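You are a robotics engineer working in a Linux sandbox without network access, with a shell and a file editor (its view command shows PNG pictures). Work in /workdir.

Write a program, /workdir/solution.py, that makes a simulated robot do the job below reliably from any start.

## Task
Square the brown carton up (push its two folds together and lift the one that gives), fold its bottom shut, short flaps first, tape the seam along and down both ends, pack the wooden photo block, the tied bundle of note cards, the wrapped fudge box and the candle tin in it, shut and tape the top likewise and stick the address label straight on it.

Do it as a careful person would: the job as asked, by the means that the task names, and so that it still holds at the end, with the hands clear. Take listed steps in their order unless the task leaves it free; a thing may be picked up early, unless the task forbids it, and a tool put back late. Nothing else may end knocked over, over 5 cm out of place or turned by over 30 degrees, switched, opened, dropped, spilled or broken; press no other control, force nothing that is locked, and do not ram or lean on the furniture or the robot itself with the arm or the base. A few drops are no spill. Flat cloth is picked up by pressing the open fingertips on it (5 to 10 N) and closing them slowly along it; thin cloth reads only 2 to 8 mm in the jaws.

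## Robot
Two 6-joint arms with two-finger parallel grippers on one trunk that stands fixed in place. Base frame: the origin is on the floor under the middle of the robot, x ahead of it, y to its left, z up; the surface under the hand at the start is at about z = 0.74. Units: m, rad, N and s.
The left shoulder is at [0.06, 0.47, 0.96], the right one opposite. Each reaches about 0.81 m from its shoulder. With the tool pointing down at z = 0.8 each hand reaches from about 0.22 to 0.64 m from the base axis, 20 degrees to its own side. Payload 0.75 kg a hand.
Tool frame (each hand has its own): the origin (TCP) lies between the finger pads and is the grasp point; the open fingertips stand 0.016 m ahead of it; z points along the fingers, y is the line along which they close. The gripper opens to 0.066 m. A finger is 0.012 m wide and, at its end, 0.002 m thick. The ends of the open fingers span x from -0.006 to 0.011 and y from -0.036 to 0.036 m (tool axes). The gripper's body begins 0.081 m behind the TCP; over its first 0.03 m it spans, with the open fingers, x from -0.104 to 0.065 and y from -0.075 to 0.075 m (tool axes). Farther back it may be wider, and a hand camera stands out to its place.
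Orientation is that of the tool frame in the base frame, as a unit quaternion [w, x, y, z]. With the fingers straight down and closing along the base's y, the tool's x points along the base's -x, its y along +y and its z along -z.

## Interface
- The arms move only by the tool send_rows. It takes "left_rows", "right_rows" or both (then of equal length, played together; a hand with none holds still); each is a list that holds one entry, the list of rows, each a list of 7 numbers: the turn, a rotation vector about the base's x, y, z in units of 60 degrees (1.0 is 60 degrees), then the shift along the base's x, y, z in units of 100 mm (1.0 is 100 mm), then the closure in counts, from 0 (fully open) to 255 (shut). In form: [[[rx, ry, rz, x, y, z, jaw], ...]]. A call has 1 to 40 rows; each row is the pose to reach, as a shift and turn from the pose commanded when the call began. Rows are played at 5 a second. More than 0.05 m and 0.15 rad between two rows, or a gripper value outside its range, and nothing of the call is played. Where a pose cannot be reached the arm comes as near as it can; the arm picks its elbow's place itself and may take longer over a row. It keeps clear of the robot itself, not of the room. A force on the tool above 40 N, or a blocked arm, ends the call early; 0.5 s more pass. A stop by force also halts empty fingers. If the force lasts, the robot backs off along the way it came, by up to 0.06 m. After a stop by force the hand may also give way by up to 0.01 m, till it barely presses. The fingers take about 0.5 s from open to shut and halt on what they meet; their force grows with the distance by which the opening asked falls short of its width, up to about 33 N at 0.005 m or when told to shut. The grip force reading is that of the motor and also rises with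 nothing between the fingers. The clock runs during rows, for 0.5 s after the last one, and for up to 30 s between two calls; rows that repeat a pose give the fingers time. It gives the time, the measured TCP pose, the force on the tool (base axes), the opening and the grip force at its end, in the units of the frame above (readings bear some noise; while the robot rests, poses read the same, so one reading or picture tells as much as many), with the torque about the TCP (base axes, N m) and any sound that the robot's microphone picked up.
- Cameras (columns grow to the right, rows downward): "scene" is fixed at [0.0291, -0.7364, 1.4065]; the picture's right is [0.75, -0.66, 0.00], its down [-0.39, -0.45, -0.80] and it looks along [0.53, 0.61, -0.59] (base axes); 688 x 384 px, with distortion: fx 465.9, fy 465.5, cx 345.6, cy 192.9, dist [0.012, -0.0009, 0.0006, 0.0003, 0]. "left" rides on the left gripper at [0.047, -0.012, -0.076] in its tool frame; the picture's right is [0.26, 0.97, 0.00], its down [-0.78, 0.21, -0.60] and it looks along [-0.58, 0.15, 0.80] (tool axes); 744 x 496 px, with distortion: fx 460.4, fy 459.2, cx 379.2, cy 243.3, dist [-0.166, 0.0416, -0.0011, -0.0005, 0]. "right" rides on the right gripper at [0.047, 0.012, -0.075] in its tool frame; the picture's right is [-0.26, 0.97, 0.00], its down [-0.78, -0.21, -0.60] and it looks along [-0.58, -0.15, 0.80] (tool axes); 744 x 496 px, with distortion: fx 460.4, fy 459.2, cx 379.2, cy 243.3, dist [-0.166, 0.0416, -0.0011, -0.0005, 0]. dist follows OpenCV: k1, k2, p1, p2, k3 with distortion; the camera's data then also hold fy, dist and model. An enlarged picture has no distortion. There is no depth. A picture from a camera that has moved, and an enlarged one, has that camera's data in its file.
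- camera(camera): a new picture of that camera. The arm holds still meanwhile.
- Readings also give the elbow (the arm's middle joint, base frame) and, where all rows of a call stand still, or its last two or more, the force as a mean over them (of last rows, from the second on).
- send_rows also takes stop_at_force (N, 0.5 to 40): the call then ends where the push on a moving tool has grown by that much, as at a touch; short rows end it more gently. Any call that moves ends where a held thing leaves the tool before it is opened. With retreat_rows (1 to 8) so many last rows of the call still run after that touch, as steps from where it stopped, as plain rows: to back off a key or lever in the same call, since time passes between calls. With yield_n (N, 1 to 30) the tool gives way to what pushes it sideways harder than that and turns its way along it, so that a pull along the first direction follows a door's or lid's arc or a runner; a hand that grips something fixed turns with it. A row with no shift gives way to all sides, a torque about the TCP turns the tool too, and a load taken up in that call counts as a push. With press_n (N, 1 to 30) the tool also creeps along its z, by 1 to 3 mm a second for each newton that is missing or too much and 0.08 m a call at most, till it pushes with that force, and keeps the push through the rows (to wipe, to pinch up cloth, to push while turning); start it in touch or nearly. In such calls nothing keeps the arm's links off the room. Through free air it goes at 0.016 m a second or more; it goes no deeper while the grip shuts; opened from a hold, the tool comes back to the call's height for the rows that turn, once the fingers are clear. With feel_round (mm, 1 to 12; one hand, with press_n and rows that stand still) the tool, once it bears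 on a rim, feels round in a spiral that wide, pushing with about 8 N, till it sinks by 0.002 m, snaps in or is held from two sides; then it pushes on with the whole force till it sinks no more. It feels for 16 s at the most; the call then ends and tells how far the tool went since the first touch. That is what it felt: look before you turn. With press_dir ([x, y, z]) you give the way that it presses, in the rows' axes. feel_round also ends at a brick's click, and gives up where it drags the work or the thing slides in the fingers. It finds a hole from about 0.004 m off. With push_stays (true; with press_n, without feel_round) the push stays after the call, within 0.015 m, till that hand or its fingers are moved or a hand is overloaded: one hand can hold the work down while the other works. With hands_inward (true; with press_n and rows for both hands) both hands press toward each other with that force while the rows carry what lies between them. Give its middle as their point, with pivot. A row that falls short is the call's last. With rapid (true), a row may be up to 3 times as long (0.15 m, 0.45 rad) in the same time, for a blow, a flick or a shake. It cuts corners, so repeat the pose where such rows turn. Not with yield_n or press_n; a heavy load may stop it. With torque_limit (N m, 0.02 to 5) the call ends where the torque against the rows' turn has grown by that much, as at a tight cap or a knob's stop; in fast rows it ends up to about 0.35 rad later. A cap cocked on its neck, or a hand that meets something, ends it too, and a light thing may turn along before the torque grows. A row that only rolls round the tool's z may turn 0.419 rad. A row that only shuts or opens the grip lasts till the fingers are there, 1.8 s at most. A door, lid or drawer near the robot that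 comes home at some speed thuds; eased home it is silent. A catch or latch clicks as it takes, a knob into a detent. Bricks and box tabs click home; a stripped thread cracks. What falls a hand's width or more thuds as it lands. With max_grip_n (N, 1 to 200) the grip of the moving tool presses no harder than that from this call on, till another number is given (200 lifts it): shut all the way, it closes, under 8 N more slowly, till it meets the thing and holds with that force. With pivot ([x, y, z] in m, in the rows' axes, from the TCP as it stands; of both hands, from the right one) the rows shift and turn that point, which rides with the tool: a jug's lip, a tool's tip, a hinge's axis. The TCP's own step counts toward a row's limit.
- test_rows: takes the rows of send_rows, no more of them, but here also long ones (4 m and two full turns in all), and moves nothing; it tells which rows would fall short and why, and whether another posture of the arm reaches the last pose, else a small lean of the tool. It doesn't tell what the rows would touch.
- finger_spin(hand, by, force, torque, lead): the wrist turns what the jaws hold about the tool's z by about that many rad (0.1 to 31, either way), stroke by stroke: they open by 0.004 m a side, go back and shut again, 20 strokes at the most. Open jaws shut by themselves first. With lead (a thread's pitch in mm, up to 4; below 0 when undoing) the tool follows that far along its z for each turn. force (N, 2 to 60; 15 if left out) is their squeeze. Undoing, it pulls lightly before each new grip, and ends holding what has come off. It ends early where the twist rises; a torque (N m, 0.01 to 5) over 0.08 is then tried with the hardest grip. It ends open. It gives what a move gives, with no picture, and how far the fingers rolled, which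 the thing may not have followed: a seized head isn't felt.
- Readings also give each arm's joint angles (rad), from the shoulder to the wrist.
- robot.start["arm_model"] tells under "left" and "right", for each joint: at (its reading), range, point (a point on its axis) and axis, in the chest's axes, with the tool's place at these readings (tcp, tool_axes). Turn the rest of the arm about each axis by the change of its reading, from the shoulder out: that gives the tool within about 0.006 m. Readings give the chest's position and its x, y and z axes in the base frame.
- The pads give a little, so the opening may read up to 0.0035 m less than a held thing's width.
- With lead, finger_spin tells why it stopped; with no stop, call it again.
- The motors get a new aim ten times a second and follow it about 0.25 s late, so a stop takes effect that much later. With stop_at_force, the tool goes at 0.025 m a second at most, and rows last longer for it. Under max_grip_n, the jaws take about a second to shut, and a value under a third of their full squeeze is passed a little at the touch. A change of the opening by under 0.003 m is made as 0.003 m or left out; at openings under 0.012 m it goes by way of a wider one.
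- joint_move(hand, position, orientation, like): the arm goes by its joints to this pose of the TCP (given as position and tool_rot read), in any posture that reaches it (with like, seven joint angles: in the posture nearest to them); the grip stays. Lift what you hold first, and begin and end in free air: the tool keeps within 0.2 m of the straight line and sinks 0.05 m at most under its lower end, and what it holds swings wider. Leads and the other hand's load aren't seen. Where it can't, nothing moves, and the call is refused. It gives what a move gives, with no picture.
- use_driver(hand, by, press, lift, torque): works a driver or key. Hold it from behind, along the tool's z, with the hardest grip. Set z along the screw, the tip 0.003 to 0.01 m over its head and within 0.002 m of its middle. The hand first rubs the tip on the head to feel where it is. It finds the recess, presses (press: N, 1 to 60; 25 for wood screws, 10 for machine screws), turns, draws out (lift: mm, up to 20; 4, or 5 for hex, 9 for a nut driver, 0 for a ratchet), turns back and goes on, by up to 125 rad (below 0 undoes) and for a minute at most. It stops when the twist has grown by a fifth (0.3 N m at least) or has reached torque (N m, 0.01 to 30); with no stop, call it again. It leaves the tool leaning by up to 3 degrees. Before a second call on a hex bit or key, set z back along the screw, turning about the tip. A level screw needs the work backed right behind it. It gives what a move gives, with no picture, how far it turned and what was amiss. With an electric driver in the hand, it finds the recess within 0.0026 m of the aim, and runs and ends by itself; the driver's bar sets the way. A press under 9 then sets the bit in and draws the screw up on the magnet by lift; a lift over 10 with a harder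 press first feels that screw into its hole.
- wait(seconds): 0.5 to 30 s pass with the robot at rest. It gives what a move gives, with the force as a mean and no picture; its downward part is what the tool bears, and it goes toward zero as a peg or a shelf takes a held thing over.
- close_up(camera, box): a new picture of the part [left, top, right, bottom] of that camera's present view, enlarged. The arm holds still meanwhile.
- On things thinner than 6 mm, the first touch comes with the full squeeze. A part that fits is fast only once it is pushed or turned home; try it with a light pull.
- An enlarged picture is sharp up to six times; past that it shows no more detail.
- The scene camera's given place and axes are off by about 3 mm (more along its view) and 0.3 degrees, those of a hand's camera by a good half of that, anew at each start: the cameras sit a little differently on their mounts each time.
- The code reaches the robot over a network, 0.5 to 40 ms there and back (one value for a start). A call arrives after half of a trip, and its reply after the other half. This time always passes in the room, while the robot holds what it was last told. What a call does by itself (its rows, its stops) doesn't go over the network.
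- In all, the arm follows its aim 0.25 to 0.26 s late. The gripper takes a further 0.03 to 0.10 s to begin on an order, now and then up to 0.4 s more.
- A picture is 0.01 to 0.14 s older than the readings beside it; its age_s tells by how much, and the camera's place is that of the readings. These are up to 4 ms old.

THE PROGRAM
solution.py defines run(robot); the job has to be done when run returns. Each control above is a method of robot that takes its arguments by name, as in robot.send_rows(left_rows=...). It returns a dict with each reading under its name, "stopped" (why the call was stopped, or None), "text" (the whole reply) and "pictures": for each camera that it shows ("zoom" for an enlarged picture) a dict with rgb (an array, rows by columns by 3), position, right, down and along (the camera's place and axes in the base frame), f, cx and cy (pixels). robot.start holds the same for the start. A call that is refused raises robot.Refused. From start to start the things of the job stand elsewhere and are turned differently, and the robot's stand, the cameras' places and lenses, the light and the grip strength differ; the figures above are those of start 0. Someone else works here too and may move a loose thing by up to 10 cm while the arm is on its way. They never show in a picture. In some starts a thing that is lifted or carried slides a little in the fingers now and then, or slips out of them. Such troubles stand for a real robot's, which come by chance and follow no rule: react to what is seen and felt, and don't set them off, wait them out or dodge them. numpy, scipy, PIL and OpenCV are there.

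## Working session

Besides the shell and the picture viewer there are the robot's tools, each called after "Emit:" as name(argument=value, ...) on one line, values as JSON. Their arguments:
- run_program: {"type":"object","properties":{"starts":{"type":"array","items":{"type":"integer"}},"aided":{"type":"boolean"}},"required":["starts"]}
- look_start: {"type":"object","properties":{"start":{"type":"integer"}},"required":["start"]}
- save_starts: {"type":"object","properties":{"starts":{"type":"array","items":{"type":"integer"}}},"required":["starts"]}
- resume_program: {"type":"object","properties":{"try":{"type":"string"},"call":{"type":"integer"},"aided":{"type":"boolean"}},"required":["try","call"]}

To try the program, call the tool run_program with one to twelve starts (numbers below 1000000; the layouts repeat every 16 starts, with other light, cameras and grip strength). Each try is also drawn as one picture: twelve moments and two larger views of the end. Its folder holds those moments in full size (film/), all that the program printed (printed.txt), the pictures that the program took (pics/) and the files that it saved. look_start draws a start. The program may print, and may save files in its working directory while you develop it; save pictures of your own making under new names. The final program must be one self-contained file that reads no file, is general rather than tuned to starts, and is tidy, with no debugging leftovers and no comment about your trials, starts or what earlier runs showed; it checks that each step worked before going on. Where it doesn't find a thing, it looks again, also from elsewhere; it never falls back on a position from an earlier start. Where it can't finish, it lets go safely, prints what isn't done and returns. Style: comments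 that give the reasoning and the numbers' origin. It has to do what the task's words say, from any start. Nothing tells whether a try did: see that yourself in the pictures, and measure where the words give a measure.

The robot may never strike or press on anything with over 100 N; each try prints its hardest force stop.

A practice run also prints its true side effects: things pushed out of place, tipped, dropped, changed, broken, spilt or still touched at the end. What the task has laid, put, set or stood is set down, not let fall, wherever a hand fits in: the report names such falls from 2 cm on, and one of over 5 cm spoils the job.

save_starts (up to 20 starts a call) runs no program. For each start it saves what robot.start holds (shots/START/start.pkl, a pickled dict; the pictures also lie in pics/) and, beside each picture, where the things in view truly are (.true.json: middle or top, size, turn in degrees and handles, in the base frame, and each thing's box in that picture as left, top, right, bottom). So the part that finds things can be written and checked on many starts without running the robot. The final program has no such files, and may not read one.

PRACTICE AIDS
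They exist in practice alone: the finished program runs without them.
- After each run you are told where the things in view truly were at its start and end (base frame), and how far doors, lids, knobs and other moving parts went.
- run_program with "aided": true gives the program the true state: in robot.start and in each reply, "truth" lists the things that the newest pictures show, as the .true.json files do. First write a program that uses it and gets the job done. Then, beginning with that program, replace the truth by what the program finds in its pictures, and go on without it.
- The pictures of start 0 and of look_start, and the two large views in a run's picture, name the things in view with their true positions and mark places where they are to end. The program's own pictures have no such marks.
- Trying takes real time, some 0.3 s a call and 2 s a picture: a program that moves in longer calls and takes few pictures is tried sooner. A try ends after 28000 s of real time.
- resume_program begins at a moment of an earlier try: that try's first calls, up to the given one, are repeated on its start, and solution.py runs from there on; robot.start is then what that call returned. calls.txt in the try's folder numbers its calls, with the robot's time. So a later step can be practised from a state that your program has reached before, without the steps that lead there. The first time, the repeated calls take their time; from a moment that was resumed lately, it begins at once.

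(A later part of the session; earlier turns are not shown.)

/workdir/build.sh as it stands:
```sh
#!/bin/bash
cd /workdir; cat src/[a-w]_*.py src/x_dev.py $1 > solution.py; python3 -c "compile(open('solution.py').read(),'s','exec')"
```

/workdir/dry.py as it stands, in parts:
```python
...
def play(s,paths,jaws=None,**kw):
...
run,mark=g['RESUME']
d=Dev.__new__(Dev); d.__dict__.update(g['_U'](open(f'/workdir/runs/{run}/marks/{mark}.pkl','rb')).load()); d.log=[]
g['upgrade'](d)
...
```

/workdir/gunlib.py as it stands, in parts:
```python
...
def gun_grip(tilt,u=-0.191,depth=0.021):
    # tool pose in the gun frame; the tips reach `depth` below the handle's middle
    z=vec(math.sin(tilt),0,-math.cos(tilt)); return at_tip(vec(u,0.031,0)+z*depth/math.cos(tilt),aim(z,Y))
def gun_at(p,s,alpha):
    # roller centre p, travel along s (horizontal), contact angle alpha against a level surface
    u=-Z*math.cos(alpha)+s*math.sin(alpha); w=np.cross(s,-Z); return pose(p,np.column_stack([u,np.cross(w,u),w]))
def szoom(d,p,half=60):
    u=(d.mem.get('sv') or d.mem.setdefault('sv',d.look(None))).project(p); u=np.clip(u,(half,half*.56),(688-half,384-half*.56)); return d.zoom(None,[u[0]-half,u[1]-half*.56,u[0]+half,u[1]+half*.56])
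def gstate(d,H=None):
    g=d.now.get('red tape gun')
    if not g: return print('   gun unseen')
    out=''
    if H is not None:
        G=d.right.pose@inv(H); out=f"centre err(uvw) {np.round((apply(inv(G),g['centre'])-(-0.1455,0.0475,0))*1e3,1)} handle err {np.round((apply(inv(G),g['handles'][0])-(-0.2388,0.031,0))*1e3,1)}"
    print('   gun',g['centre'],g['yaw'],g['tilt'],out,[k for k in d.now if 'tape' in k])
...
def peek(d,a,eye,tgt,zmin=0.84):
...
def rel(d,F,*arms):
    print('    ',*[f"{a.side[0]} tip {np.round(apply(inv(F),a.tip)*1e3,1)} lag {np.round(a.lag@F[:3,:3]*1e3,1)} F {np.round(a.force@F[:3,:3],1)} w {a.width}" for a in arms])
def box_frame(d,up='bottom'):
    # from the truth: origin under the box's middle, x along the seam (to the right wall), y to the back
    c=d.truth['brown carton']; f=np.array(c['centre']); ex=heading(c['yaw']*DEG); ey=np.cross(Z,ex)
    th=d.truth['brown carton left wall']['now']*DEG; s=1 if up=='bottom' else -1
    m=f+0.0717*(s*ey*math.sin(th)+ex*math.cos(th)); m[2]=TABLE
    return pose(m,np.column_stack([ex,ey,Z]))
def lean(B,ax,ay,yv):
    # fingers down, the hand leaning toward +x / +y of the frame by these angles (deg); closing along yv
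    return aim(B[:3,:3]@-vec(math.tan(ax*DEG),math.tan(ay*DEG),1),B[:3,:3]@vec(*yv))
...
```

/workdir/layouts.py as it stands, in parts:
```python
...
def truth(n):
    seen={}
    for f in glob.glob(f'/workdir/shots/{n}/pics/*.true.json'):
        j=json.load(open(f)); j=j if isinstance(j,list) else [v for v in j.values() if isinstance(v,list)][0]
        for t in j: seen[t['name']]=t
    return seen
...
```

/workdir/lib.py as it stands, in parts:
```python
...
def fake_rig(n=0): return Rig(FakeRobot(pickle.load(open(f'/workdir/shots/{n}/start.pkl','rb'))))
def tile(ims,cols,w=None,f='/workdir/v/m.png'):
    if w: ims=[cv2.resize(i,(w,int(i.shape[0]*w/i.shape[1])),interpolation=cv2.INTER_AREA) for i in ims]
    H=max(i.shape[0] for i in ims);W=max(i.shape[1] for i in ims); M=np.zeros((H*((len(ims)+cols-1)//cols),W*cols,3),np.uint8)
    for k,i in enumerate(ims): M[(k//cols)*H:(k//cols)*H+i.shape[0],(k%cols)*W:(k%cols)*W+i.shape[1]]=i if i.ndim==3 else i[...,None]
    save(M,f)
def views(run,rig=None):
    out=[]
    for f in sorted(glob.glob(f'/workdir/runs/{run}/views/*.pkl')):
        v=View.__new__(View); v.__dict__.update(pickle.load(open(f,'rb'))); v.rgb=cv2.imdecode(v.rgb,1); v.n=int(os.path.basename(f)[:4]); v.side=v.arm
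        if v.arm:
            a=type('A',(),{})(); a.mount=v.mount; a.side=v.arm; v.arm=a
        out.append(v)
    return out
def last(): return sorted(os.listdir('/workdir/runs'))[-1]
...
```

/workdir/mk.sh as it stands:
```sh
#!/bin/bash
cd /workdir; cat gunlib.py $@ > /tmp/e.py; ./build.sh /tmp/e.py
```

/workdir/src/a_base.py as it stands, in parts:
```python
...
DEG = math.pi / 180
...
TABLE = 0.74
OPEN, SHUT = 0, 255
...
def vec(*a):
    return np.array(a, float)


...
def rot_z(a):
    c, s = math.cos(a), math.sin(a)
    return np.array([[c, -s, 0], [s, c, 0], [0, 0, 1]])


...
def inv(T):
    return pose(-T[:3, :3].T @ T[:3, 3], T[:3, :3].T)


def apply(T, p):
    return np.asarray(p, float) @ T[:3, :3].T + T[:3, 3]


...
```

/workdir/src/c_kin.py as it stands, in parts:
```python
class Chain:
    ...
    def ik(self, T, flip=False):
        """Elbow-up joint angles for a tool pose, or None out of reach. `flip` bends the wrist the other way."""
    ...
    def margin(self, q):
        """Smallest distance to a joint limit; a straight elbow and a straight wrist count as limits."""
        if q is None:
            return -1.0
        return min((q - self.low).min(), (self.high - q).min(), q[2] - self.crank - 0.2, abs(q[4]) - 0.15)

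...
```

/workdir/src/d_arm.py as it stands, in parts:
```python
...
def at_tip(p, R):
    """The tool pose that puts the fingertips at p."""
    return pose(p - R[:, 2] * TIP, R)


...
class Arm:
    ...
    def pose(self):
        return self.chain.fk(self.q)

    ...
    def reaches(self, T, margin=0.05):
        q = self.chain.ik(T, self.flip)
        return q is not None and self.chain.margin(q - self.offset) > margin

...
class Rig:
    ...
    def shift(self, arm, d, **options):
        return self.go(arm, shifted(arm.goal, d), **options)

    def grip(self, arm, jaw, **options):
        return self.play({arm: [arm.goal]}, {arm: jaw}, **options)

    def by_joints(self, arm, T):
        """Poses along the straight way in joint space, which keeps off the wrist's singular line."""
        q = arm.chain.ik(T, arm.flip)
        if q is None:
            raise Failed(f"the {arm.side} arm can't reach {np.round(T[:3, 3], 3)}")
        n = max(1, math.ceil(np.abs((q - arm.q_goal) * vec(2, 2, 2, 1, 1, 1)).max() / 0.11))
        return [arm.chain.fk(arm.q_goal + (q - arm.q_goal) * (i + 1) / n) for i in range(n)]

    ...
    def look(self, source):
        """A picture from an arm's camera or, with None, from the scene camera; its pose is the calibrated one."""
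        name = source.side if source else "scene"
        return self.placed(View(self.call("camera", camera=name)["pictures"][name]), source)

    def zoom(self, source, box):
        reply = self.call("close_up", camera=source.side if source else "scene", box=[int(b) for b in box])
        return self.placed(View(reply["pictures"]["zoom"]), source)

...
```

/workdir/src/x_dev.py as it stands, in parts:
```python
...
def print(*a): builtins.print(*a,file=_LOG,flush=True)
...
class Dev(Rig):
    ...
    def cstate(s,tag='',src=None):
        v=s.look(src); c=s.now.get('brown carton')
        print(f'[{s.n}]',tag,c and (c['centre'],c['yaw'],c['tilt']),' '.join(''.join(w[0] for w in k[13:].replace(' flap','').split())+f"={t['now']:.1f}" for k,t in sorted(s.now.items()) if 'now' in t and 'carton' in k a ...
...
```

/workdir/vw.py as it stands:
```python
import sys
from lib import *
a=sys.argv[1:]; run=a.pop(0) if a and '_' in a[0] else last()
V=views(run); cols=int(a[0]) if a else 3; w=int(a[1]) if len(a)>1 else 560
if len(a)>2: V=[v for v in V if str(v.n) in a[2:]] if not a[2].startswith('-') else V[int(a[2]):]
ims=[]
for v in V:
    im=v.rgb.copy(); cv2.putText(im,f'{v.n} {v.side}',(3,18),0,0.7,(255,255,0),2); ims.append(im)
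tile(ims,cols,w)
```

View /workdir/v/m.png

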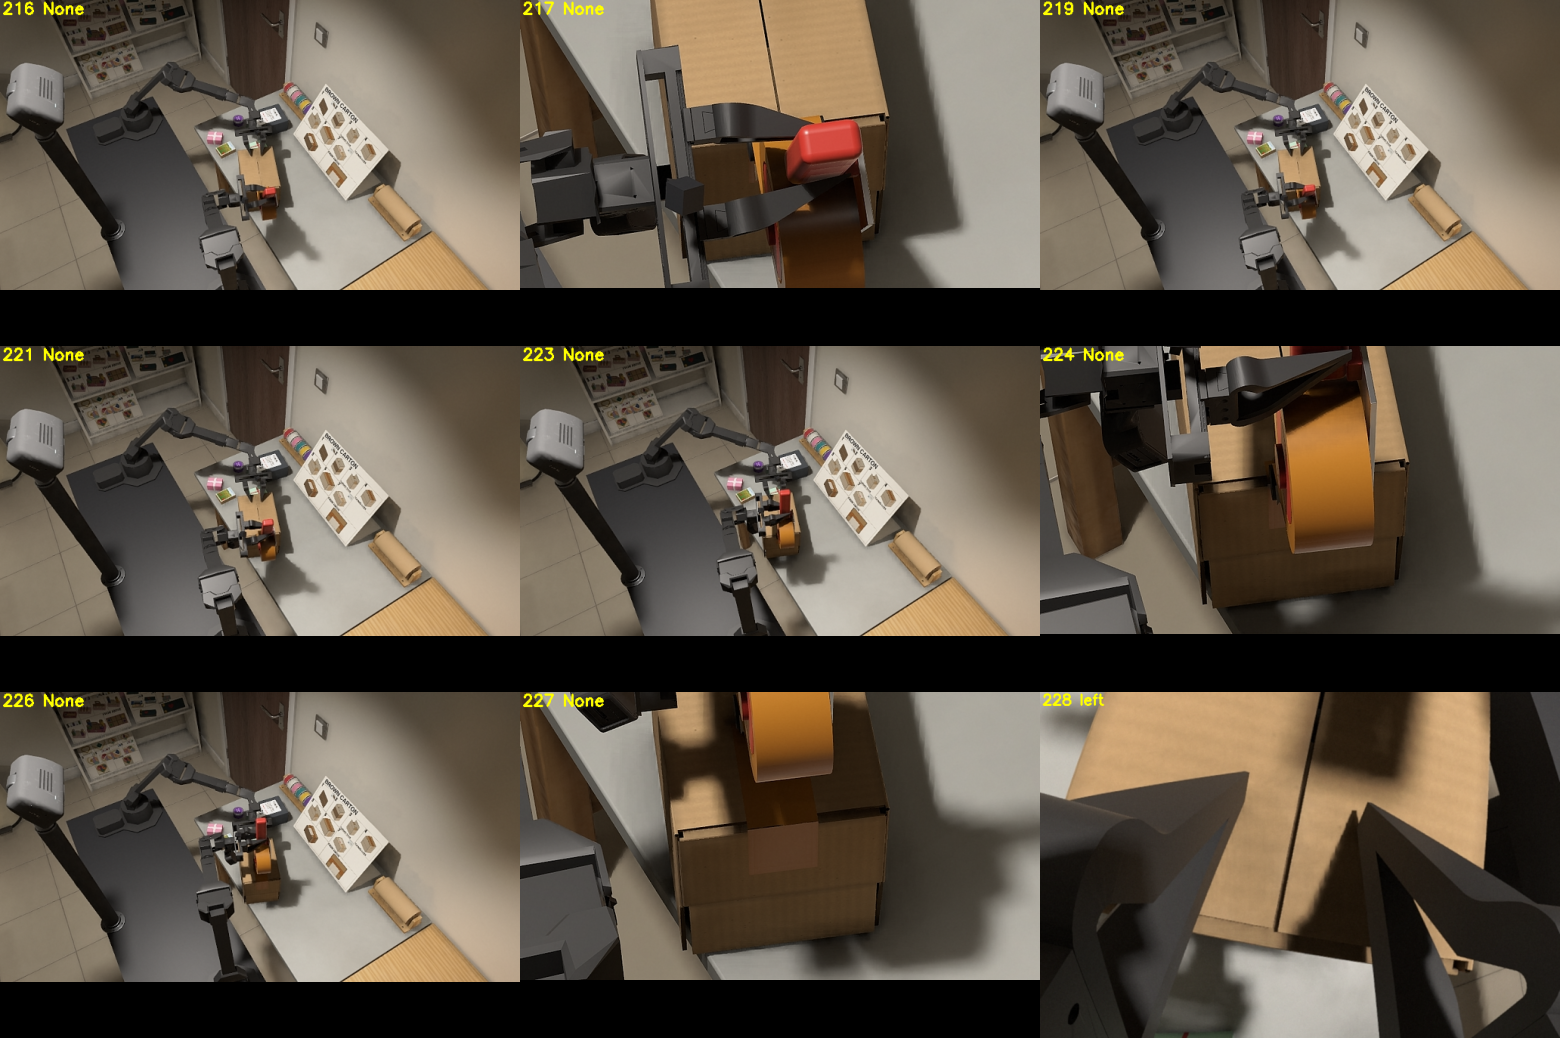

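```bash
cd /workdir; cat > e21.py <<'E'
RESUME=('045_start11','half')
def main(d,L,R):
    B=box_frame(d); P=lambda *p:apply(B,p); ex,ey=B[:3,0],B[:3,1]; s=-ex
    H=inv(pose((-0.006,0,0)))@d.mem['H']; d.mem['H']=H; R.push_at=inv(H)[:3,3]
    def st(tag):
        G=R.pose@inv(H); print(f'[{d.n}]',tag,'roller',np.round(apply(inv(B),G[:3,3])*1e3,1),'F',np.round(R.force@B[:3,:3],1),'LF',np.round(L.force@B[:3,:3],1)); d.cstate(); gstate(d,H@np.eye(4))
    def go(x,z,al,f=(0,0),**kw):
        R.push=-ex*f[0]-Z*f[1]; d.go(R,gun_at(P(x,0,z),s,al*DEG)@H,step=0.008,**kw); st((x,z,al))
    L.push=np.zeros(3); d.shift(L,Z*0.04-ex*0.02); d.cstate('left off')
    Rl=lean(B,-30,40,(1,0,0))
    if not L.reaches(at_tip(P(-0.03,0.056,0.2),Rl)): Rl=lean(B,-30,40,(-1,0,0))
    d.play({L:d.by_joints(L,at_tip(P(-0.03,0.056,0.21),Rl))},{L:SHUT})
    L.push=-Z*14; d.go(L,at_tip(P(-0.03,0.056,0.172),Rl),step=0.008); rel(d,B,L); d.cstate('left on')
    go(-0.02,0.181,10,(2,5)); go(-0.06,0.181,20,(2,5)); go(-0.09,0.181,20,(2,4)); szoom(d,P(-0.05,0,0.17)); d.mark('edge')
    go(-0.12,0.183,20,(2,0)); go(-0.15,0.183,20,(2,0)); szoom(d,P(-0.1,0,0.17))
E
./mk.sh e21.py; python3 dry.py
cat > t1.py <<'E'
from lib import *
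exec(open('gunlib.py').read())
rig=fake_rig(11); R=rig.right
H=inv(pose((-0.001,0.004,0.0015)))@gun_grip(0,depth=0.017)
B=pose((0.380,-0.068,TABLE),rot_z(-112*DEG)); s=-B[:3,0]
for x,z in((-0.02,0.181),(-0.06,0.181),(-0.1,0.181),(-0.13,0.181),(-0.16,0.181),(-0.13,0.13)):
    print(x,z,[round(R.chain.margin(R.chain.ik(gun_at(apply(B,(x,0,z)),s,al*DEG)@H)),2) for al in (-45,-30,-15,0,15,30,45,60)])
E
python3 t1.py
```

```text
-0.02 0.181 [-1.0, np.float64(0.01), np.float64(0.51), np.float64(0.53), np.float64(0.52), np.float64(0.52), np.float64(0.52), np.float64(0.53)]
-0.06 0.181 [-1.0, -1.0, np.float64(0.14), np.float64(0.53), np.float64(0.53), np.float64(0.53), np.float64(0.53), np.float64(0.54)]
-0.1 0.181 [-1.0, -1.0, -1.0, np.float64(0.29), np.float64(0.53), np.float64(0.53), np.float64(0.53), np.float64(0.54)]
-0.13 0.181 [-1.0, -1.0, -1.0, -1.0, np.float64(0.45), np.float64(0.53), np.float64(0.53), np.float64(0.54)]
-0.16 0.181 [-1.0, -1.0, -1.0, -1.0, np.float64(0.17), np.float64(0.49), np.float64(0.54), np.float64(0.54)]
-0.13 0.13 [-1.0, -1.0, -1.0, -1.0, np.float64(0.41), np.float64(0.53), np.float64(0.54), np.float64(0.54)]Traceback (most recent call last):
  File "/workdir/dry.py", line 33, in <module>
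    g['main'](d,d.left,d.right); builtins.print('dry ok')
    ~~~~~~~~~^^^^^^^^^^^^^^^^^^
  File "solution.py", line 799, in main
    d.play({L:d.by_joints(L,at_tip(P(-0.03,0.056,0.21),Rl))},{L:SHUT})
              ~~~~~~~~~~~^^^^^^^^^^^^^^^^^^^^^^^^^^^^^^^^^^
  File "solution.py", line 426, in by_joints
    raise Failed(f"the {arm.side} arm can't reach {np.round(T[:3, 3], 3)}")
<run_path>.Failed: the left arm can't reach [ 0.459 -0.067  0.961]
```

```bash
cd /workdir; cat > e21.py <<'E'
RESUME=('045_start11','half')
def main(d,L,R):
    B=box_frame(d); P=lambda *p:apply(B,p); ex,ey=B[:3,0],B[:3,1]; s=-ex
    H=inv(pose((-0.006,0,0)))@d.mem['H']; d.mem['H']=H; R.push_at=inv(H)[:3,3]
    def st(tag):
        G=R.pose@inv(H); print(f'[{d.n}]',tag,'roller',np.round(apply(inv(B),G[:3,3])*1e3,1),'F',np.round(R.force@B[:3,:3],1),'LF',np.round(L.force@B[:3,:3],1)); d.cstate(); gstate(d,H@np.eye(4))
    def go(x,z,al,f=(0,0),**kw):
        R.push=-ex*f[0]-Z*f[1]; d.go(R,gun_at(P(x,0,z),s,al*DEG)@H,step=0.008,**kw); st((x,z,al))
    L.push=np.zeros(3); d.shift(L,Z*0.03-ex*0.02); d.cstate('left off')
    Rl=lean(B,-50,-42,(0,-1,0))
    d.go(L,at_tip(P(-0.075,-0.05,0.2),Rl),jaw=SHUT); print(L.q)
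    L.push=-Z*14; d.go(L,at_tip(P(-0.075,-0.054,0.172),Rl),step=0.008); rel(d,B,L); d.cstate('left on')
    go(-0.02,0.181,10,(2,5)); go(-0.06,0.181,20,(2,5)); go(-0.09,0.181,20,(2,4)); szoom(d,P(-0.05,0,0.17)); d.mark('edge')
    go(-0.12,0.183,20,(2,0)); go(-0.15,0.183,20,(2,0)); szoom(d,P(-0.1,0,0.17)); d.look(L); d.mark('past')
    go(-0.15,0.17,20,(2,0)); go(-0.15,0.16,20,(2,0)); szoom(d,P(-0.1,0,0.17)); d.look(L);
    go(-0.15,0.15,20,(2,0)); szoom(d,P(-0.1,0,0.17)); d.look(L);
E
./mk.sh e21.py; python3 dry.py
```

```text
dry ok
```

Emit:
resume_program(try="045_start11", call=228, aided=true)

```text
start 11: the program ran to its end; ended at 412 s after 28 calls; force stops 0; side effects: parcel front bottom is still touched; parcel gun is still touched; picture: runs/047_start11/film.png
truly, at the start (base frame, m): brown carton middle [0.48, -0.063, 0.742], turned -69.0 degrees; wooden photo block middle [0.357, 0.183, 0.752], turned -88.0 degrees; brown carton inside top [0.441, -0.078, 0.813], turned -69.0 degrees; tied bundle of note cards middle [0.498, 0.123, 0.75], turned -100.0 degrees; wrapped fudge box middle [0.344, 0.267, 0.757], turned 54.0 degrees; candle tin middle [0.491, 0.306, 0.757], turned -110.0 degrees; address label middle [0.602, 0.214, 0.815], turned -98.0 degrees; brown carton left bottom flap middle [0.395, -0.064, 0.748], turned to 0.0 degrees (shut 90.0, open 0.0); brown carton front bottom flap middle [0.402, -0.093, 0.742], turned to 0.0 degrees (shut 90.0, open 0.0); brown carton left wall middle [0.469, -0.035, 0.748], turned to 2.0 degrees (shut 90.0, open 0.0); label feeder middle [0.628, 0.21, 0.777], turned -98.0 degrees; brown carton back bottom flap middle [0.452, -0.224, 0.751], turned to 0.0 degrees (shut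 90.0, open 0.0); brown carton back wall middle [0.53, -0.194, 0.751], turned to 178.0 degrees (shut 90.0, open 0.0); brown carton left top flap middle [0.544, -0.007, 0.748], turned to 0.0 degrees (shut 90.0, open 0.0); brown carton front top flap middle [0.559, -0.034, 0.742], turned to 0.0 degrees (shut 90.0, open 0.0)
truly, at the end (base frame, m): brown carton middle [0.317, -0.048, 0.859], turned -112.0 degrees; wooden photo block middle [0.357, 0.183, 0.752], turned -88.0 degrees; brown carton inside top [0.384, -0.075, 0.901], turned -112.0 degrees; tied bundle of note cards middle [0.498, 0.123, 0.75], turned -100.0 degrees; wrapped fudge box middle [0.344, 0.267, 0.757], turned 54.0 degrees; candle tin middle [0.491, 0.306, 0.757], turned -110.0 degrees; address label middle [0.602, 0.214, 0.815], turned -98.0 degrees; brown carton left bottom flap middle [0.408, -0.014, 0.903], turned to 90.0 degrees (shut 90.0, open 0.0); red tape gun middle [0.407, -0.021, 1.014], turned 67.0 degrees; brown carton left wall middle [0.422, 0.019, 0.859], turned to 89.6 degrees (shut 90.0, open 0.0); brown carton front bottom flap middle [0.35, -0.061, 0.907], turned to 90.3 degrees (shut 90.0, open 0.0); brown carton back bottom flap middle [0.417, -0.089, 0.907], turned to 90.2 degrees (shut 90.0, open 0.0); brown carton right bottom flap middle [0.359, -0.137, 0.904], turned to 90.0 degrees (shut 90.0, open 0.0); brown carton front top flap middle [0.317, -0.049, 0.775], turned to 0.1 degrees (shut 90.0, open 0.0); brown carton back wall middle [0.45, -0.103, 0.859], turned to 90.4 degrees (shut 90.0, open 0.0); brown carton right wall middle [0.346, -0.17, 0.86], turned to 89.6 degrees (shut 90.0, open 0.0)
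truly, parts that move: brown carton left bottom flap turns from 90 (shut) to 0 (open) degrees: 0 at the start, 0 to 90.1 on the way, 90 at the end; brown carton front bottom flap turns from 90 (shut) to 0 (open) degrees: 0 at the start, 0 to 90.3 on the way, 90.3 at the end; brown carton left wall turns from 90 (shut) to 0 (open) degrees: 2 at the start, 2 to 89.6 on the way, 89.6 at the end; brown carton back bottom flap turns from 90 (shut) to 0 (open) degrees: 0 at the start, 0 to 90.3 on the way, 90.2 at the end; brown carton back wall turns from 90 (shut) to 0 (open) degrees: 178 at the start, 90.4 to 178 on the way, 90.4 at the end; brown carton left top flap turns from 90 (shut) to 0 (open) degrees: 0 at the start, 0 to 0 on the way, 0 at the end; brown carton front top flap turns from 90 (shut) to 0 (open) degrees: 0 at the start, -0.5 to 0.5 on the way, 0.1 at the end; brown carton right bottom flap turns from 90 (shut) to 0 (open) degrees: 90 at the start, 90 to 90.1 on the way, 90 at the end
```

```bash
cd /workdir; cat runs/047_start11/out.txt | cut -c1-200 | grep -v '   gun'; python3 vw.py 047_start11 3 520 $(python3 -c "
from lib import *
print(*[v.n for v in views('047_start11') if v.side or v.K[0,0]>600])")
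```

```text
[230] left off ([0.317, -0.049, 0.859], -112.0, 90) bb=90.3 bw=90.4 fb=90.3 lb=90.1 lw=89.6 rb=90.1 rw=89.6
[-0.8344  0.2804  1.9003 -1.4651  0.3883 -1.006 ]
     l tip [-76.9 -54.1 171.3] lag [-1.8 -0.  -0.7] F [-0.9  0.5 15.1] w 0.0
[233] left on ([0.317, -0.049, 0.859], -112.0, 90) bb=90.3 bw=90.4 fb=90.3 lb=90.0 lw=89.6 rb=90.0 rw=89.6
  [234] ! ['heard: rip']
[234] (-0.02, 0.181, 10) roller [-21.1   3.3 178.4] F [ 5.7 -0.1 -0.4] LF [-1.1  0.1 15.2]
[235]  ([0.317, -0.049, 0.859], -112.0, 90) bb=90.3 bw=90.4 fb=90.3 lb=90.0 lw=89.6 rb=90.0 rw=89.6
  [236] ! ['heard: rip']
[236] (-0.06, 0.181, 20) roller [-58.    2.7 176.5] F [ 6.7  0.5 -1. ] LF [-1.7  0.  16.8]
[237]  ([0.317, -0.049, 0.859], -112.0, 90) bb=90.3 bw=90.4 fb=90.3 lb=90.0 lw=89.6 rb=90.0 rw=89.6
[238] (-0.09, 0.181, 20) roller [-90.4  -1.3 176.2] F [ 8.4  0.6 -0.8] LF [-2.3  0.4 17. ]
[239]  ([0.317, -0.049, 0.859], -112.0, 90) bb=90.3 bw=90.4 fb=90.3 lb=90.0 lw=89.6 rb=90.0 rw=89.6
== mark edge call 240
[241] (-0.12, 0.183, 20) roller [-122.4   -2.8  181.4] F [ 8.5 -0.9 -3.5] LF [-0.9  0.8 16.6]
[242]  ([0.317, -0.049, 0.859], -112.0, 90) bb=90.3 bw=90.4 fb=90.3 lb=90.0 lw=89.6 rb=90.0 rw=89.6
[243] (-0.15, 0.183, 20) roller [-150.    -3.5  180.4] F [15.6  0.9 -4.7] LF [-2.8  1.3 15.9]
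[244]  ([0.318, -0.048, 0.86], -112.0, 90) bb=90.3 bw=90.4 fb=90.3 lb=90.0 lw=89.6 rb=90.0 rw=89.6
== mark past call 246
[247] (-0.15, 0.17, 20) roller [-154.2   -2.2  170.5] F [-1.2 -0.8 -1.7] LF [-0.   1.7 15.7]
[248]  ([0.317, -0.049, 0.859], -112.0, 90) bb=90.3 bw=90.4 fb=90.3 lb=90.0 lw=89.6 rb=90.0 rw=89.6
[249] (-0.15, 0.16, 20) roller [-153.6   -2.9  160.7] F [-1.8 -0.7 -1.9] LF [-0.4  0.8 16.5]
[250]  ([0.317, -0.049, 0.859], -112.0, 90) bb=90.3 bw=90.4 fb=90.3 lb=90.0 lw=89.6 rb=90.0 rw=89.6
[253] (-0.15, 0.15, 20) roller [-154.9   -2.   159.3] F [ 1.6 -1.5  6.8] LF [-2.8  0.9 15. ]
[254]  ([0.317, -0.048, 0.859], -112.0, 90) bb=90.2 bw=90.4 fb=90.3 lb=90.0 lw=89.6 rb=90.0 rw=89.6
```

View /workdir/v/m.png

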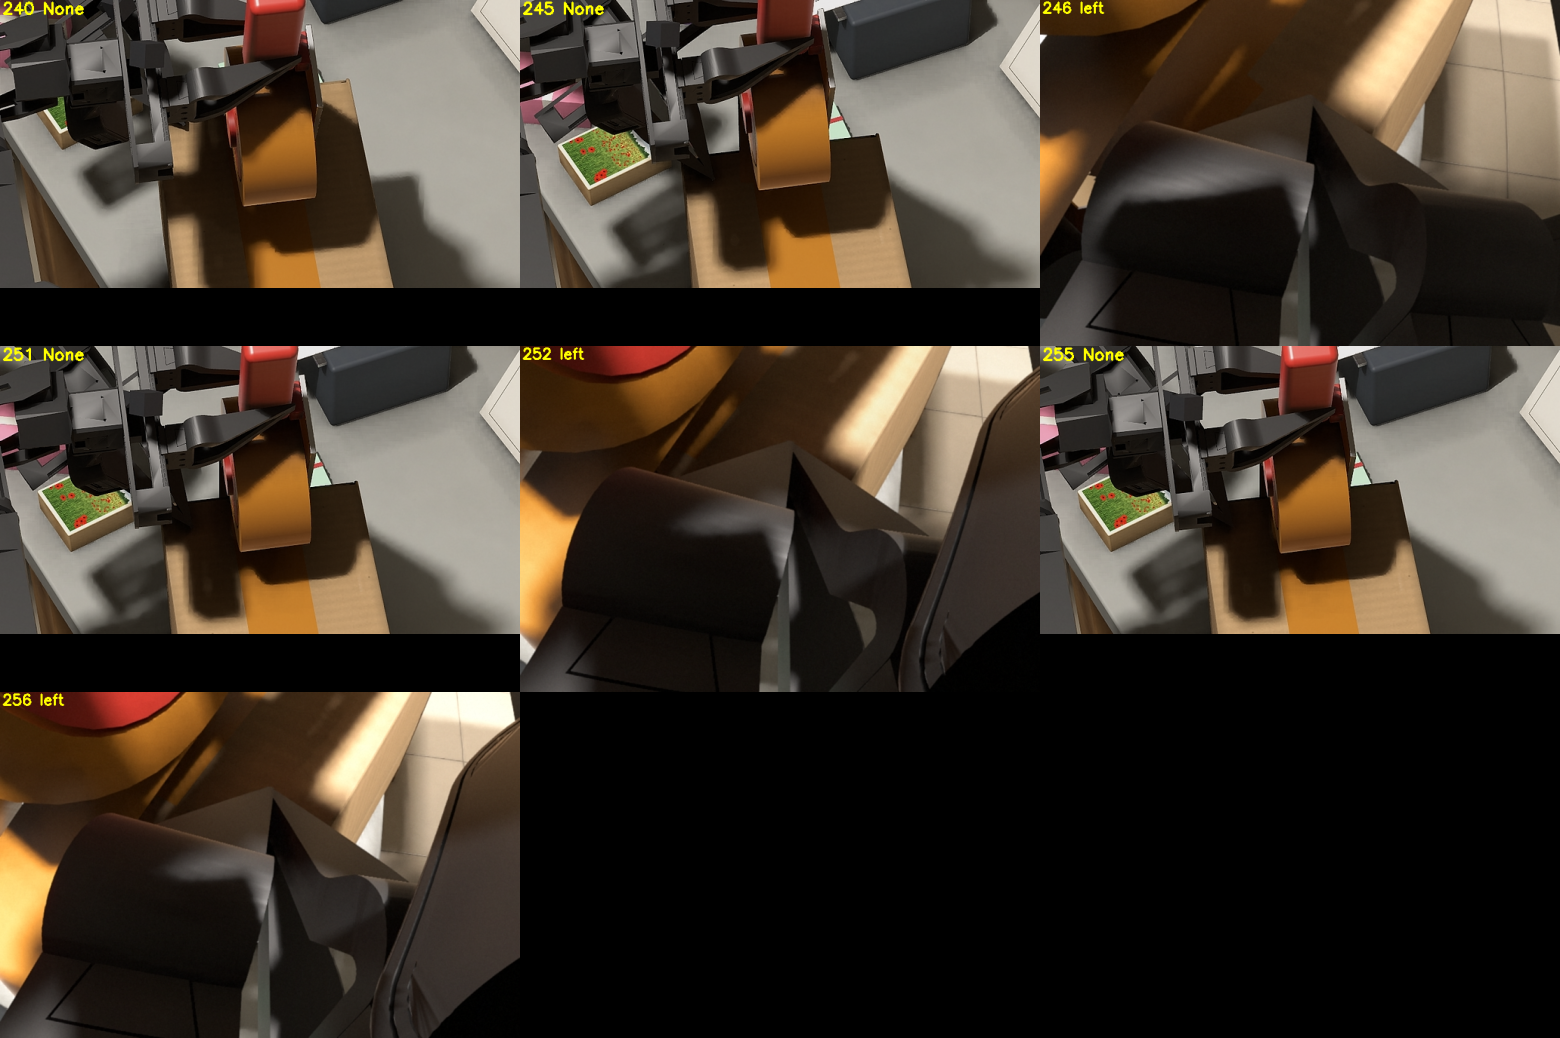

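```bash
cd /workdir; ls runs/047_start11 runs/047_start11/film; cat runs/047_start11/printed.txt | tail -5;  cat runs/047_start11/calls.txt | tail -22 | cut -c1-200
```

```text
runs/047_start11:
calls.txt
film
film.png
log.pkl
marks
out.txt
pics
printed.txt
solution.py
views

runs/047_start11/film:
00_384s.png
01_399s.png
02_402s.png
03_403s.png
04_404s.png
05_406s.png
06_407s.png
07_408s.png
08_410s.png
09_411s.png
10_412s.png
11_412s.png
235 402.9 s camera
236 404.1 s send_rows
237 404.1 s camera
238 405.5 s send_rows
239 405.5 s camera
240 405.6 s close_up
241 407.0 s send_rows
242 407.0 s camera
243 408.4 s send_rows
244 408.4 s camera
245 408.5 s close_up
246 408.5 s camera
247 409.5 s send_rows
248 409.6 s camera
249 410.5 s send_rows
250 410.6 s camera
251 410.6 s close_up
252 410.7 s camera
253 411.7 s send_rows
254 411.7 s camera
255 411.8 s close_up
256 411.8 s camera
```

View /workdir/runs/047_start11/film.png

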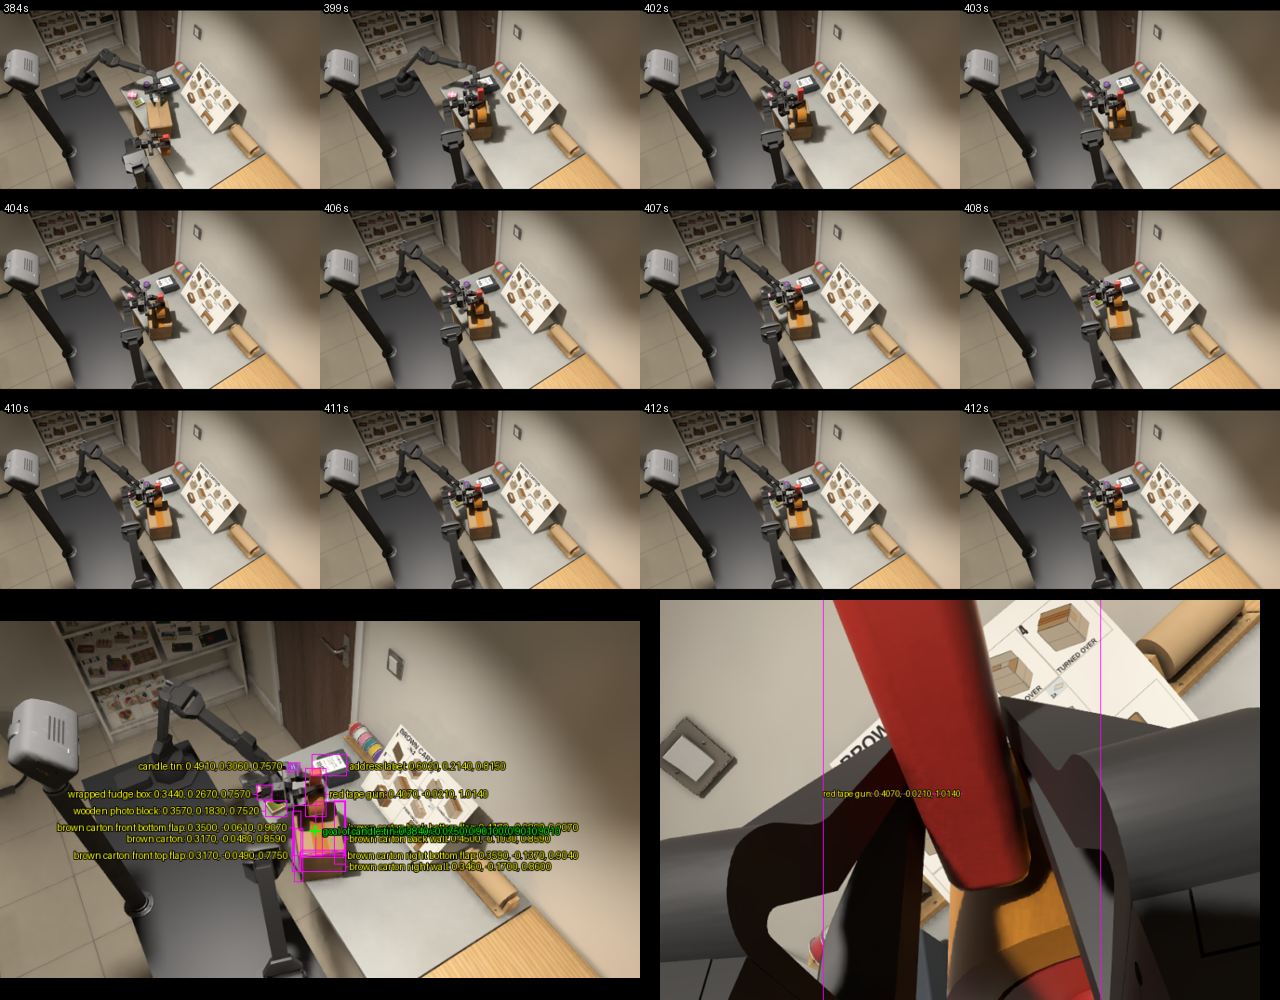

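```bash
cd /workdir; cat > e22.py <<'E'
RESUME=('047_start11','past')
def main(d,L,R):
    B=box_frame(d); P=lambda *p:apply(B,p); ex,ey=B[:3,0],B[:3,1]; s=-ex; H=d.mem['H']
    def st(tag):
        G=R.pose@inv(H); print(f'[{d.n}]',tag,'roller',np.round(apply(inv(B),G[:3,3])*1e3,1),'F',np.round(R.force@B[:3,:3],1),'LF',np.round(L.force@B[:3,:3],1)); d.cstate()
    def go(x,z,al,f=(0,0),**kw):
        R.push=-ex*f[0]-Z*f[1]; d.go(R,gun_at(P(x,0,z),s,al*DEG)@H,step=0.008,**kw); st((x,z,al))
    go(-0.15,0.17,20,(0,0)); print(d.last['text'])
    L.push=np.zeros(3); d.shift(L,Z*0.01-ey*0.02-ex*0.02); d.shift(L,-ey*0.02-ex*0.1); d.cstate('left off')
    peek(d,L,vec(0.33,0.19,0.89),P(-0.125,0,0.16),0.81); d.look(L); d.zoom(L,[272,170,472,310])
    go(-0.16,0.19,20); d.look(L)
    go(-0.16,0.22,20); d.look(L)
    go(-0.16,0.27,20); d.look(L)
E
./mk.sh e22.py; python3 dry.py
```

```text
Traceback (most recent call last):
  File "/workdir/dry.py", line 33, in <module>
    g['main'](d,d.left,d.right); builtins.print('dry ok')
    ~~~~~~~~~^^^^^^^^^^^^^^^^^^
  File "solution.py", line 795, in main
    go(-0.15,0.17,20,(0,0)); print(d.last['text'])
                                   ^^^^^^
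AttributeError: 'Dev' object has no attribute 'last'
```

```bash
cd /workdir; sed -i "s/d.log=\[\]$/d.log=[]; d.last={'text':''}/" dry.py; python3 dry.py
```

```text
  line go(-0.16,0.27,20); d.look(L) right margin 0.07 q=[ 1.27  0.87  0.47 -1.59  1.65 -1.46]
dry ok
```

Emit:
resume_program(try="047_start11", call=246, aided=true)

```text
start 11: the program ran to its end; ended at 422 s after 17 calls; force stops 0; side effects: parcel gun is still touched; picture: runs/048_start11/film.png
truly, at the start (base frame, m): brown carton middle [0.48, -0.063, 0.742], turned -69.0 degrees; wooden photo block middle [0.357, 0.183, 0.752], turned -88.0 degrees; brown carton inside top [0.441, -0.078, 0.813], turned -69.0 degrees; tied bundle of note cards middle [0.498, 0.123, 0.75], turned -100.0 degrees; wrapped fudge box middle [0.344, 0.267, 0.757], turned 54.0 degrees; candle tin middle [0.491, 0.306, 0.757], turned -110.0 degrees; address label middle [0.602, 0.214, 0.815], turned -98.0 degrees; brown carton left bottom flap middle [0.395, -0.064, 0.748], turned to 0.0 degrees (shut 90.0, open 0.0); brown carton front bottom flap middle [0.402, -0.093, 0.742], turned to 0.0 degrees (shut 90.0, open 0.0); brown carton left wall middle [0.469, -0.035, 0.748], turned to 2.0 degrees (shut 90.0, open 0.0); label feeder middle [0.628, 0.21, 0.777], turned -98.0 degrees; brown carton back bottom flap middle [0.452, -0.224, 0.751], turned to 0.0 degrees (shut 90.0, open 0.0); brown carton back wall middle [0.53, -0.194, 0.751], turned to 178.0 degrees (shut 90.0, open 0.0); brown carton left top flap middle [0.544, -0.007, 0.748], turned to 0.0 degrees (shut 90.0, open 0.0); brown carton front top flap middle [0.559, -0.034, 0.742], turned to 0.0 degrees (shut 90.0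, open 0.0)
truly, at the end (base frame, m): brown carton middle [0.316, -0.048, 0.859], turned -112.0 degrees; wooden photo block middle [0.357, 0.183, 0.752], turned -88.0 degrees; brown carton inside top [0.382, -0.075, 0.901], turned -112.0 degrees; tied bundle of note cards middle [0.498, 0.123, 0.75], turned -100.0 degrees; wrapped fudge box middle [0.344, 0.267, 0.757], turned 54.0 degrees; candle tin middle [0.491, 0.306, 0.757], turned -110.0 degrees; address label middle [0.602, 0.214, 0.815], turned -98.0 degrees; red tape gun middle [0.412, -0.014, 1.124], turned 67.0 degrees; brown carton left wall middle [0.42, 0.019, 0.859], turned to 89.6 degrees (shut 90.0, open 0.0); brown carton left bottom flap middle [0.407, -0.014, 0.903], turned to 90.0 degrees (shut 90.0, open 0.0); brown carton left top flap middle [0.42, 0.019, 0.779], turned to 0.0 degrees (shut 90.0, open 0.0); brown carton front bottom flap middle [0.349, -0.062, 0.907], turned to 90.3 degrees (shut 90.0, open 0.0); brown carton back bottom flap middle [0.416, -0.089, 0.907], turned to 90.3 degrees (shut 90.0, open 0.0); brown carton front top flap middle [0.316, -0.049, 0.775], turned to 1.2 degrees (shut 90.0, open 0.0); brown carton back wall middle [0.449, -0.103, 0.859], turned to 90.4 degrees (shut 90.0, open 0.0); brown carton right bottom flap middle [0.358, -0.137, 0.903], turned to 90.0 degrees (shut 90.0, open 0.0)
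truly, parts that move: brown carton left bottom flap turns from 90 (shut) to 0 (open) degrees: 0 at the start, 0 to 90.1 on the way, 90 at the end; brown carton front bottom flap turns from 90 (shut) to 0 (open) degrees: 0 at the start, 0 to 90.3 on the way, 90.3 at the end; brown carton left wall turns from 90 (shut) to 0 (open) degrees: 2 at the start, 2 to 89.6 on the way, 89.6 at the end; brown carton back bottom flap turns from 90 (shut) to 0 (open) degrees: 0 at the start, 0 to 90.3 on the way, 90.3 at the end; brown carton back wall turns from 90 (shut) to 0 (open) degrees: 178 at the start, 90.4 to 178 on the way, 90.4 at the end; brown carton left top flap turns from 90 (shut) to 0 (open) degrees: 0 at the start, 0 to 0 on the way, 0 at the end; brown carton front top flap turns from 90 (shut) to 0 (open) degrees: 0 at the start, -0.5 to 1.2 on the way, 1.2 at the end; brown carton right bottom flap turns from 90 (shut) to 0 (open) degrees: 90.1 at the start, 90 to 90.1 on the way, 90 at the end
```

```bash
cd /workdir; cat > vz.py <<'E'
# hand and zoom views only
import sys
from lib import *
a=sys.argv[1:]; run=a.pop(0) if a and '_' in a[0] else last()
V=[v for v in views(run) if v.side or v.K[0,0]>700]; cols=int(a[0]) if a else 3; w=int(a[1]) if len(a)>1 else 500
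if len(a)>2: V=V[int(a[2]):]
ims=[]
for v in V:
    im=v.rgb.copy(); cv2.putText(im,f'{v.n} {v.side}',(3,18),0,0.7,(255,255,0),2); ims.append(im)
tile(ims,cols,w)
E
cat runs/048_start11/out.txt | cut -c1-200 | grep -v '^left_\|^right_\|^chest'; python3 vz.py
```

```text
[247] (-0.15, 0.17, 20) roller [-150.1   -0.8  167.5] F [-1.  -0.2 -2.8] LF [ 0.5  1.6 16.1]
[248]  ([0.317, -0.049, 0.859], -112.0, 90) bb=90.3 bw=90.4 fb=90.3 rb=90.0 rw=89.6
taken
[251] left off ([0.316, -0.048, 0.859], -112.0, 90) bb=90.3 bw=90.4 fb=90.3 ft=1.2 rb=90.0 rw=89.6
  [255] ! ['heard: snap']
[255] (-0.16, 0.19, 20) roller [-160.    -1.2  187.1] F [11.1  0.5 -4.1] LF [-0.2 -4.4  3.2]
[256]  ([0.316, -0.048, 0.859], -112.0, 90) bb=90.3 bw=90.4 fb=90.3 ft=1.2 lw=89.6 rb=90.0 rw=89.6
[258] (-0.16, 0.22, 20) roller [-159.6   -0.3  211.6] F [ 1.6  0.4 -7.1] LF [ 0.2 -4.2  3.6]
[259]  ([0.316, -0.048, 0.859], -112.0, 90) bb=90.3 bw=90.4 fb=90.3 ft=1.2 lb=90.0 lw=89.6 rb=90.0
[261] (-0.16, 0.27, 20) roller [-158.4   -0.3  266.9] F [12.   0.3 -7. ] LF [-0.2 -1.7  2.9]
[262]  ([0.316, -0.048, 0.859], -112.0, 90) bb=90.3 bw=90.4 fb=90.3 ft=1.2 lb=90.0 lw=89.6 rb=90.0
```

View /workdir/v/m.png

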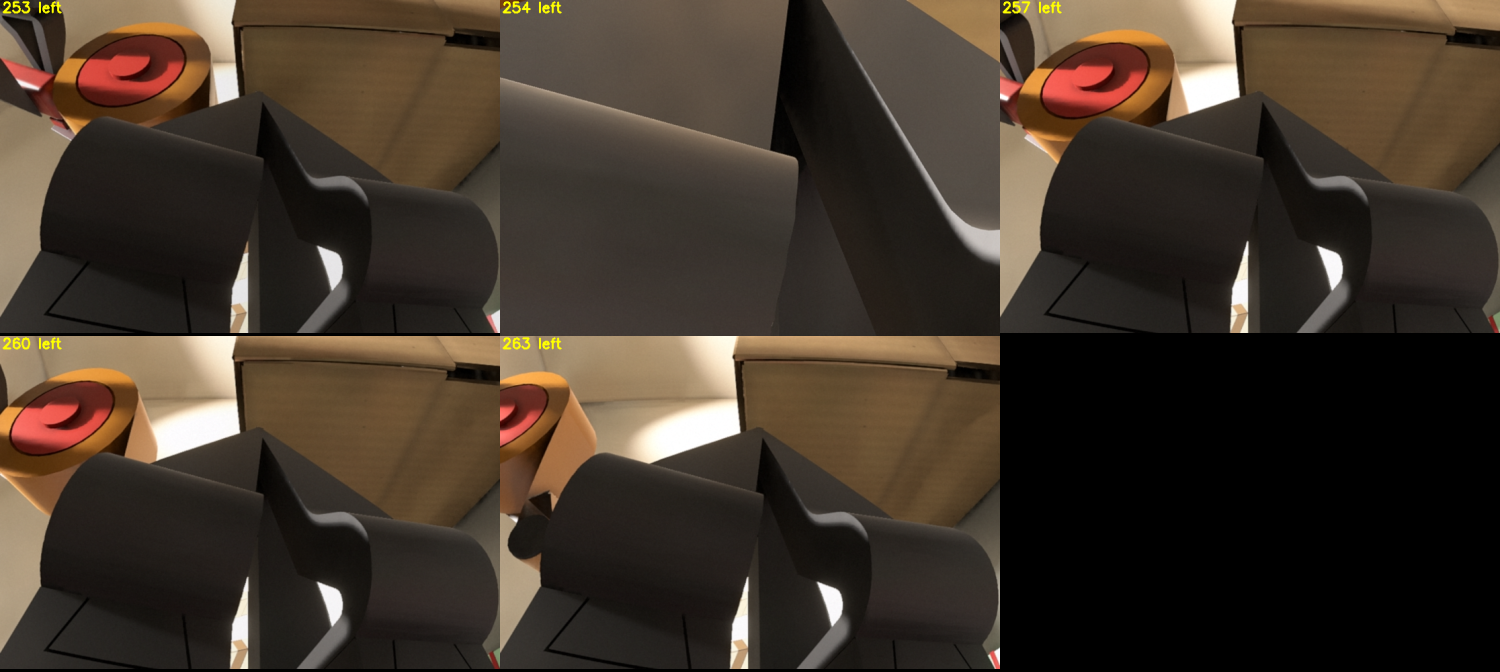

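```bash
cd /workdir; cat > e22.py <<'E'
RESUME=('047_start11','edge')
def main(d,L,R):
    B=box_frame(d); P=lambda *p:apply(B,p); ex,ey=B[:3,0],B[:3,1]; s=-ex; H=d.mem['H']
    def st(tag):
        G=R.pose@inv(H); print(f'[{d.n}]',tag,'roller',np.round(apply(inv(B),G[:3,3])*1e3,1),'F',np.round(R.force@B[:3,:3],1)); d.look(L); print('      ',d.truth['brown carton']['centre'],d.truth['brown carton']['tilt'])
    def go(x,z,al,f=(0,0),**kw):
        R.push=-ex*f[0]-Z*f[1]; d.go(R,gun_at(P(x,0,z),s,al*DEG)@H,step=0.008,**kw); st((x,z,al))
    L.push=np.zeros(3); d.shift(L,Z*0.01-ey*0.02-ex*0.02); d.shift(L,-ey*0.02-ex*0.1); d.cstate('left off')
    d.grip(L,OPEN); peek(d,L,vec(0.30,0.16,0.90),P(-0.125,0,0.16),0.81); d.look(L); d.mark('peek')
    for x,z in ((-0.11,0.181),(-0.13,0.181),(-0.15,0.181),(-0.15,0.168),(-0.155,0.168),(-0.16,0.175),(-0.16,0.19),(-0.16,0.22)): go(x,z,20)
E
./mk.sh e22.py; python3 dry.py
```

```text
dry ok
```

Emit:
resume_program(try="047_start11", call=240, aided=true)

```text
start 11: the program ran to its end; ended at 426 s after 22 calls; force stops 0; side effects: parcel gun is still touched; picture: runs/049_start11/film.png
truly, at the start (base frame, m): brown carton middle [0.48, -0.063, 0.742], turned -69.0 degrees; wooden photo block middle [0.357, 0.183, 0.752], turned -88.0 degrees; brown carton inside top [0.441, -0.078, 0.813], turned -69.0 degrees; tied bundle of note cards middle [0.498, 0.123, 0.75], turned -100.0 degrees; wrapped fudge box middle [0.344, 0.267, 0.757], turned 54.0 degrees; candle tin middle [0.491, 0.306, 0.757], turned -110.0 degrees; address label middle [0.602, 0.214, 0.815], turned -98.0 degrees; brown carton left bottom flap middle [0.395, -0.064, 0.748], turned to 0.0 degrees (shut 90.0, open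 0.0); brown carton front bottom flap middle [0.402, -0.093, 0.742], turned to 0.0 degrees (shut 90.0, open 0.0); brown carton left wall middle [0.469, -0.035, 0.748], turned to 2.0 degrees (shut 90.0, open 0.0); label feeder middle [0.628, 0.21, 0.777], turned -98.0 degrees; brown carton back bottom flap middle [0.452, -0.224, 0.751], turned to 0.0 degrees (shut 90.0, open 0.0); brown carton back wall middle [0.53, -0.194, 0.751], turned to 178.0 degrees (shut 90.0, open 0.0); brown carton left top flap middle [0.544, -0.007, 0.748], turned to 0.0 degrees (shut 90.0, open 0.0); brown carton front top flap middle [0.559, -0.034, 0.742], turned to 0.0 degrees (shut 90.0, open 0.0)
truly, at the end (base frame, m): brown carton middle [0.316, -0.049, 0.859], turned -112.0 degrees; wooden photo block middle [0.357, 0.183, 0.752], turned -88.0 degrees; brown carton inside top [0.383, -0.075, 0.901], turned -112.0 degrees; tied bundle of note cards middle [0.498, 0.123, 0.75], turned -100.0 degrees; wrapped fudge box middle [0.344, 0.267, 0.757], turned 54.0 degrees; candle tin middle [0.491, 0.306, 0.757], turned -110.0 degrees; address label middle [0.602, 0.214, 0.815], turned -98.0 degrees; red tape gun middle [0.412, -0.012, 1.068], turned 67.0 degrees; brown carton left wall middle [0.421, 0.019, 0.859], turned to 89.6 degrees (shut 90.0, open 0.0); brown carton left bottom flap middle [0.408, -0.014, 0.903], turned to 90.0 degrees (shut 90.0, open 0.0); brown carton left top flap middle [0.421, 0.019, 0.779], turned to 0.0 degrees (shut 90.0, open 0.0); brown carton front bottom flap middle [0.35, -0.062, 0.907], turned to 90.3 degrees (shut 90.0, open 0.0); brown carton back bottom flap middle [0.416, -0.09, 0.907], turned to 90.3 degrees (shut 90.0, open 0.0); brown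 carton front top flap middle [0.317, -0.049, 0.775], turned to 0.6 degrees (shut 90.0, open 0.0); brown carton back wall middle [0.449, -0.103, 0.859], turned to 90.4 degrees (shut 90.0, open 0.0); brown carton right bottom flap middle [0.358, -0.137, 0.903], turned to 90.0 degrees (shut 90.0, open 0.0)
truly, parts that move: brown carton left bottom flap turns from 90 (shut) to 0 (open) degrees: 0 at the start, 0 to 90.1 on the way, 90 at the end; brown carton front bottom flap turns from 90 (shut) to 0 (open) degrees: 0 at the start, 0 to 90.3 on the way, 90.3 at the end; brown carton left wall turns from 90 (shut) to 0 (open) degrees: 2 at the start, 2 to 89.6 on the way, 89.6 at the end; brown carton back bottom flap turns from 90 (shut) to 0 (open) degrees: 0 at the start, 0 to 90.3 on the way, 90.3 at the end; brown carton back wall turns from 90 (shut) to 0 (open) degrees: 178 at the start, 90.4 to 178 on the way, 90.4 at the end; brown carton left top flap turns from 90 (shut) to 0 (open) degrees: 0 at the start, 0 to 0 on the way, 0 at the end; brown carton front top flap turns from 90 (shut) to 0 (open) degrees: 0 at the start, -0.4 to 0.6 on the way, 0.6 at the end; brown carton right bottom flap turns from 90 (shut) to 0 (open) degrees: 90.1 at the start, 90 to 90.1 on the way, 90 at the end
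```

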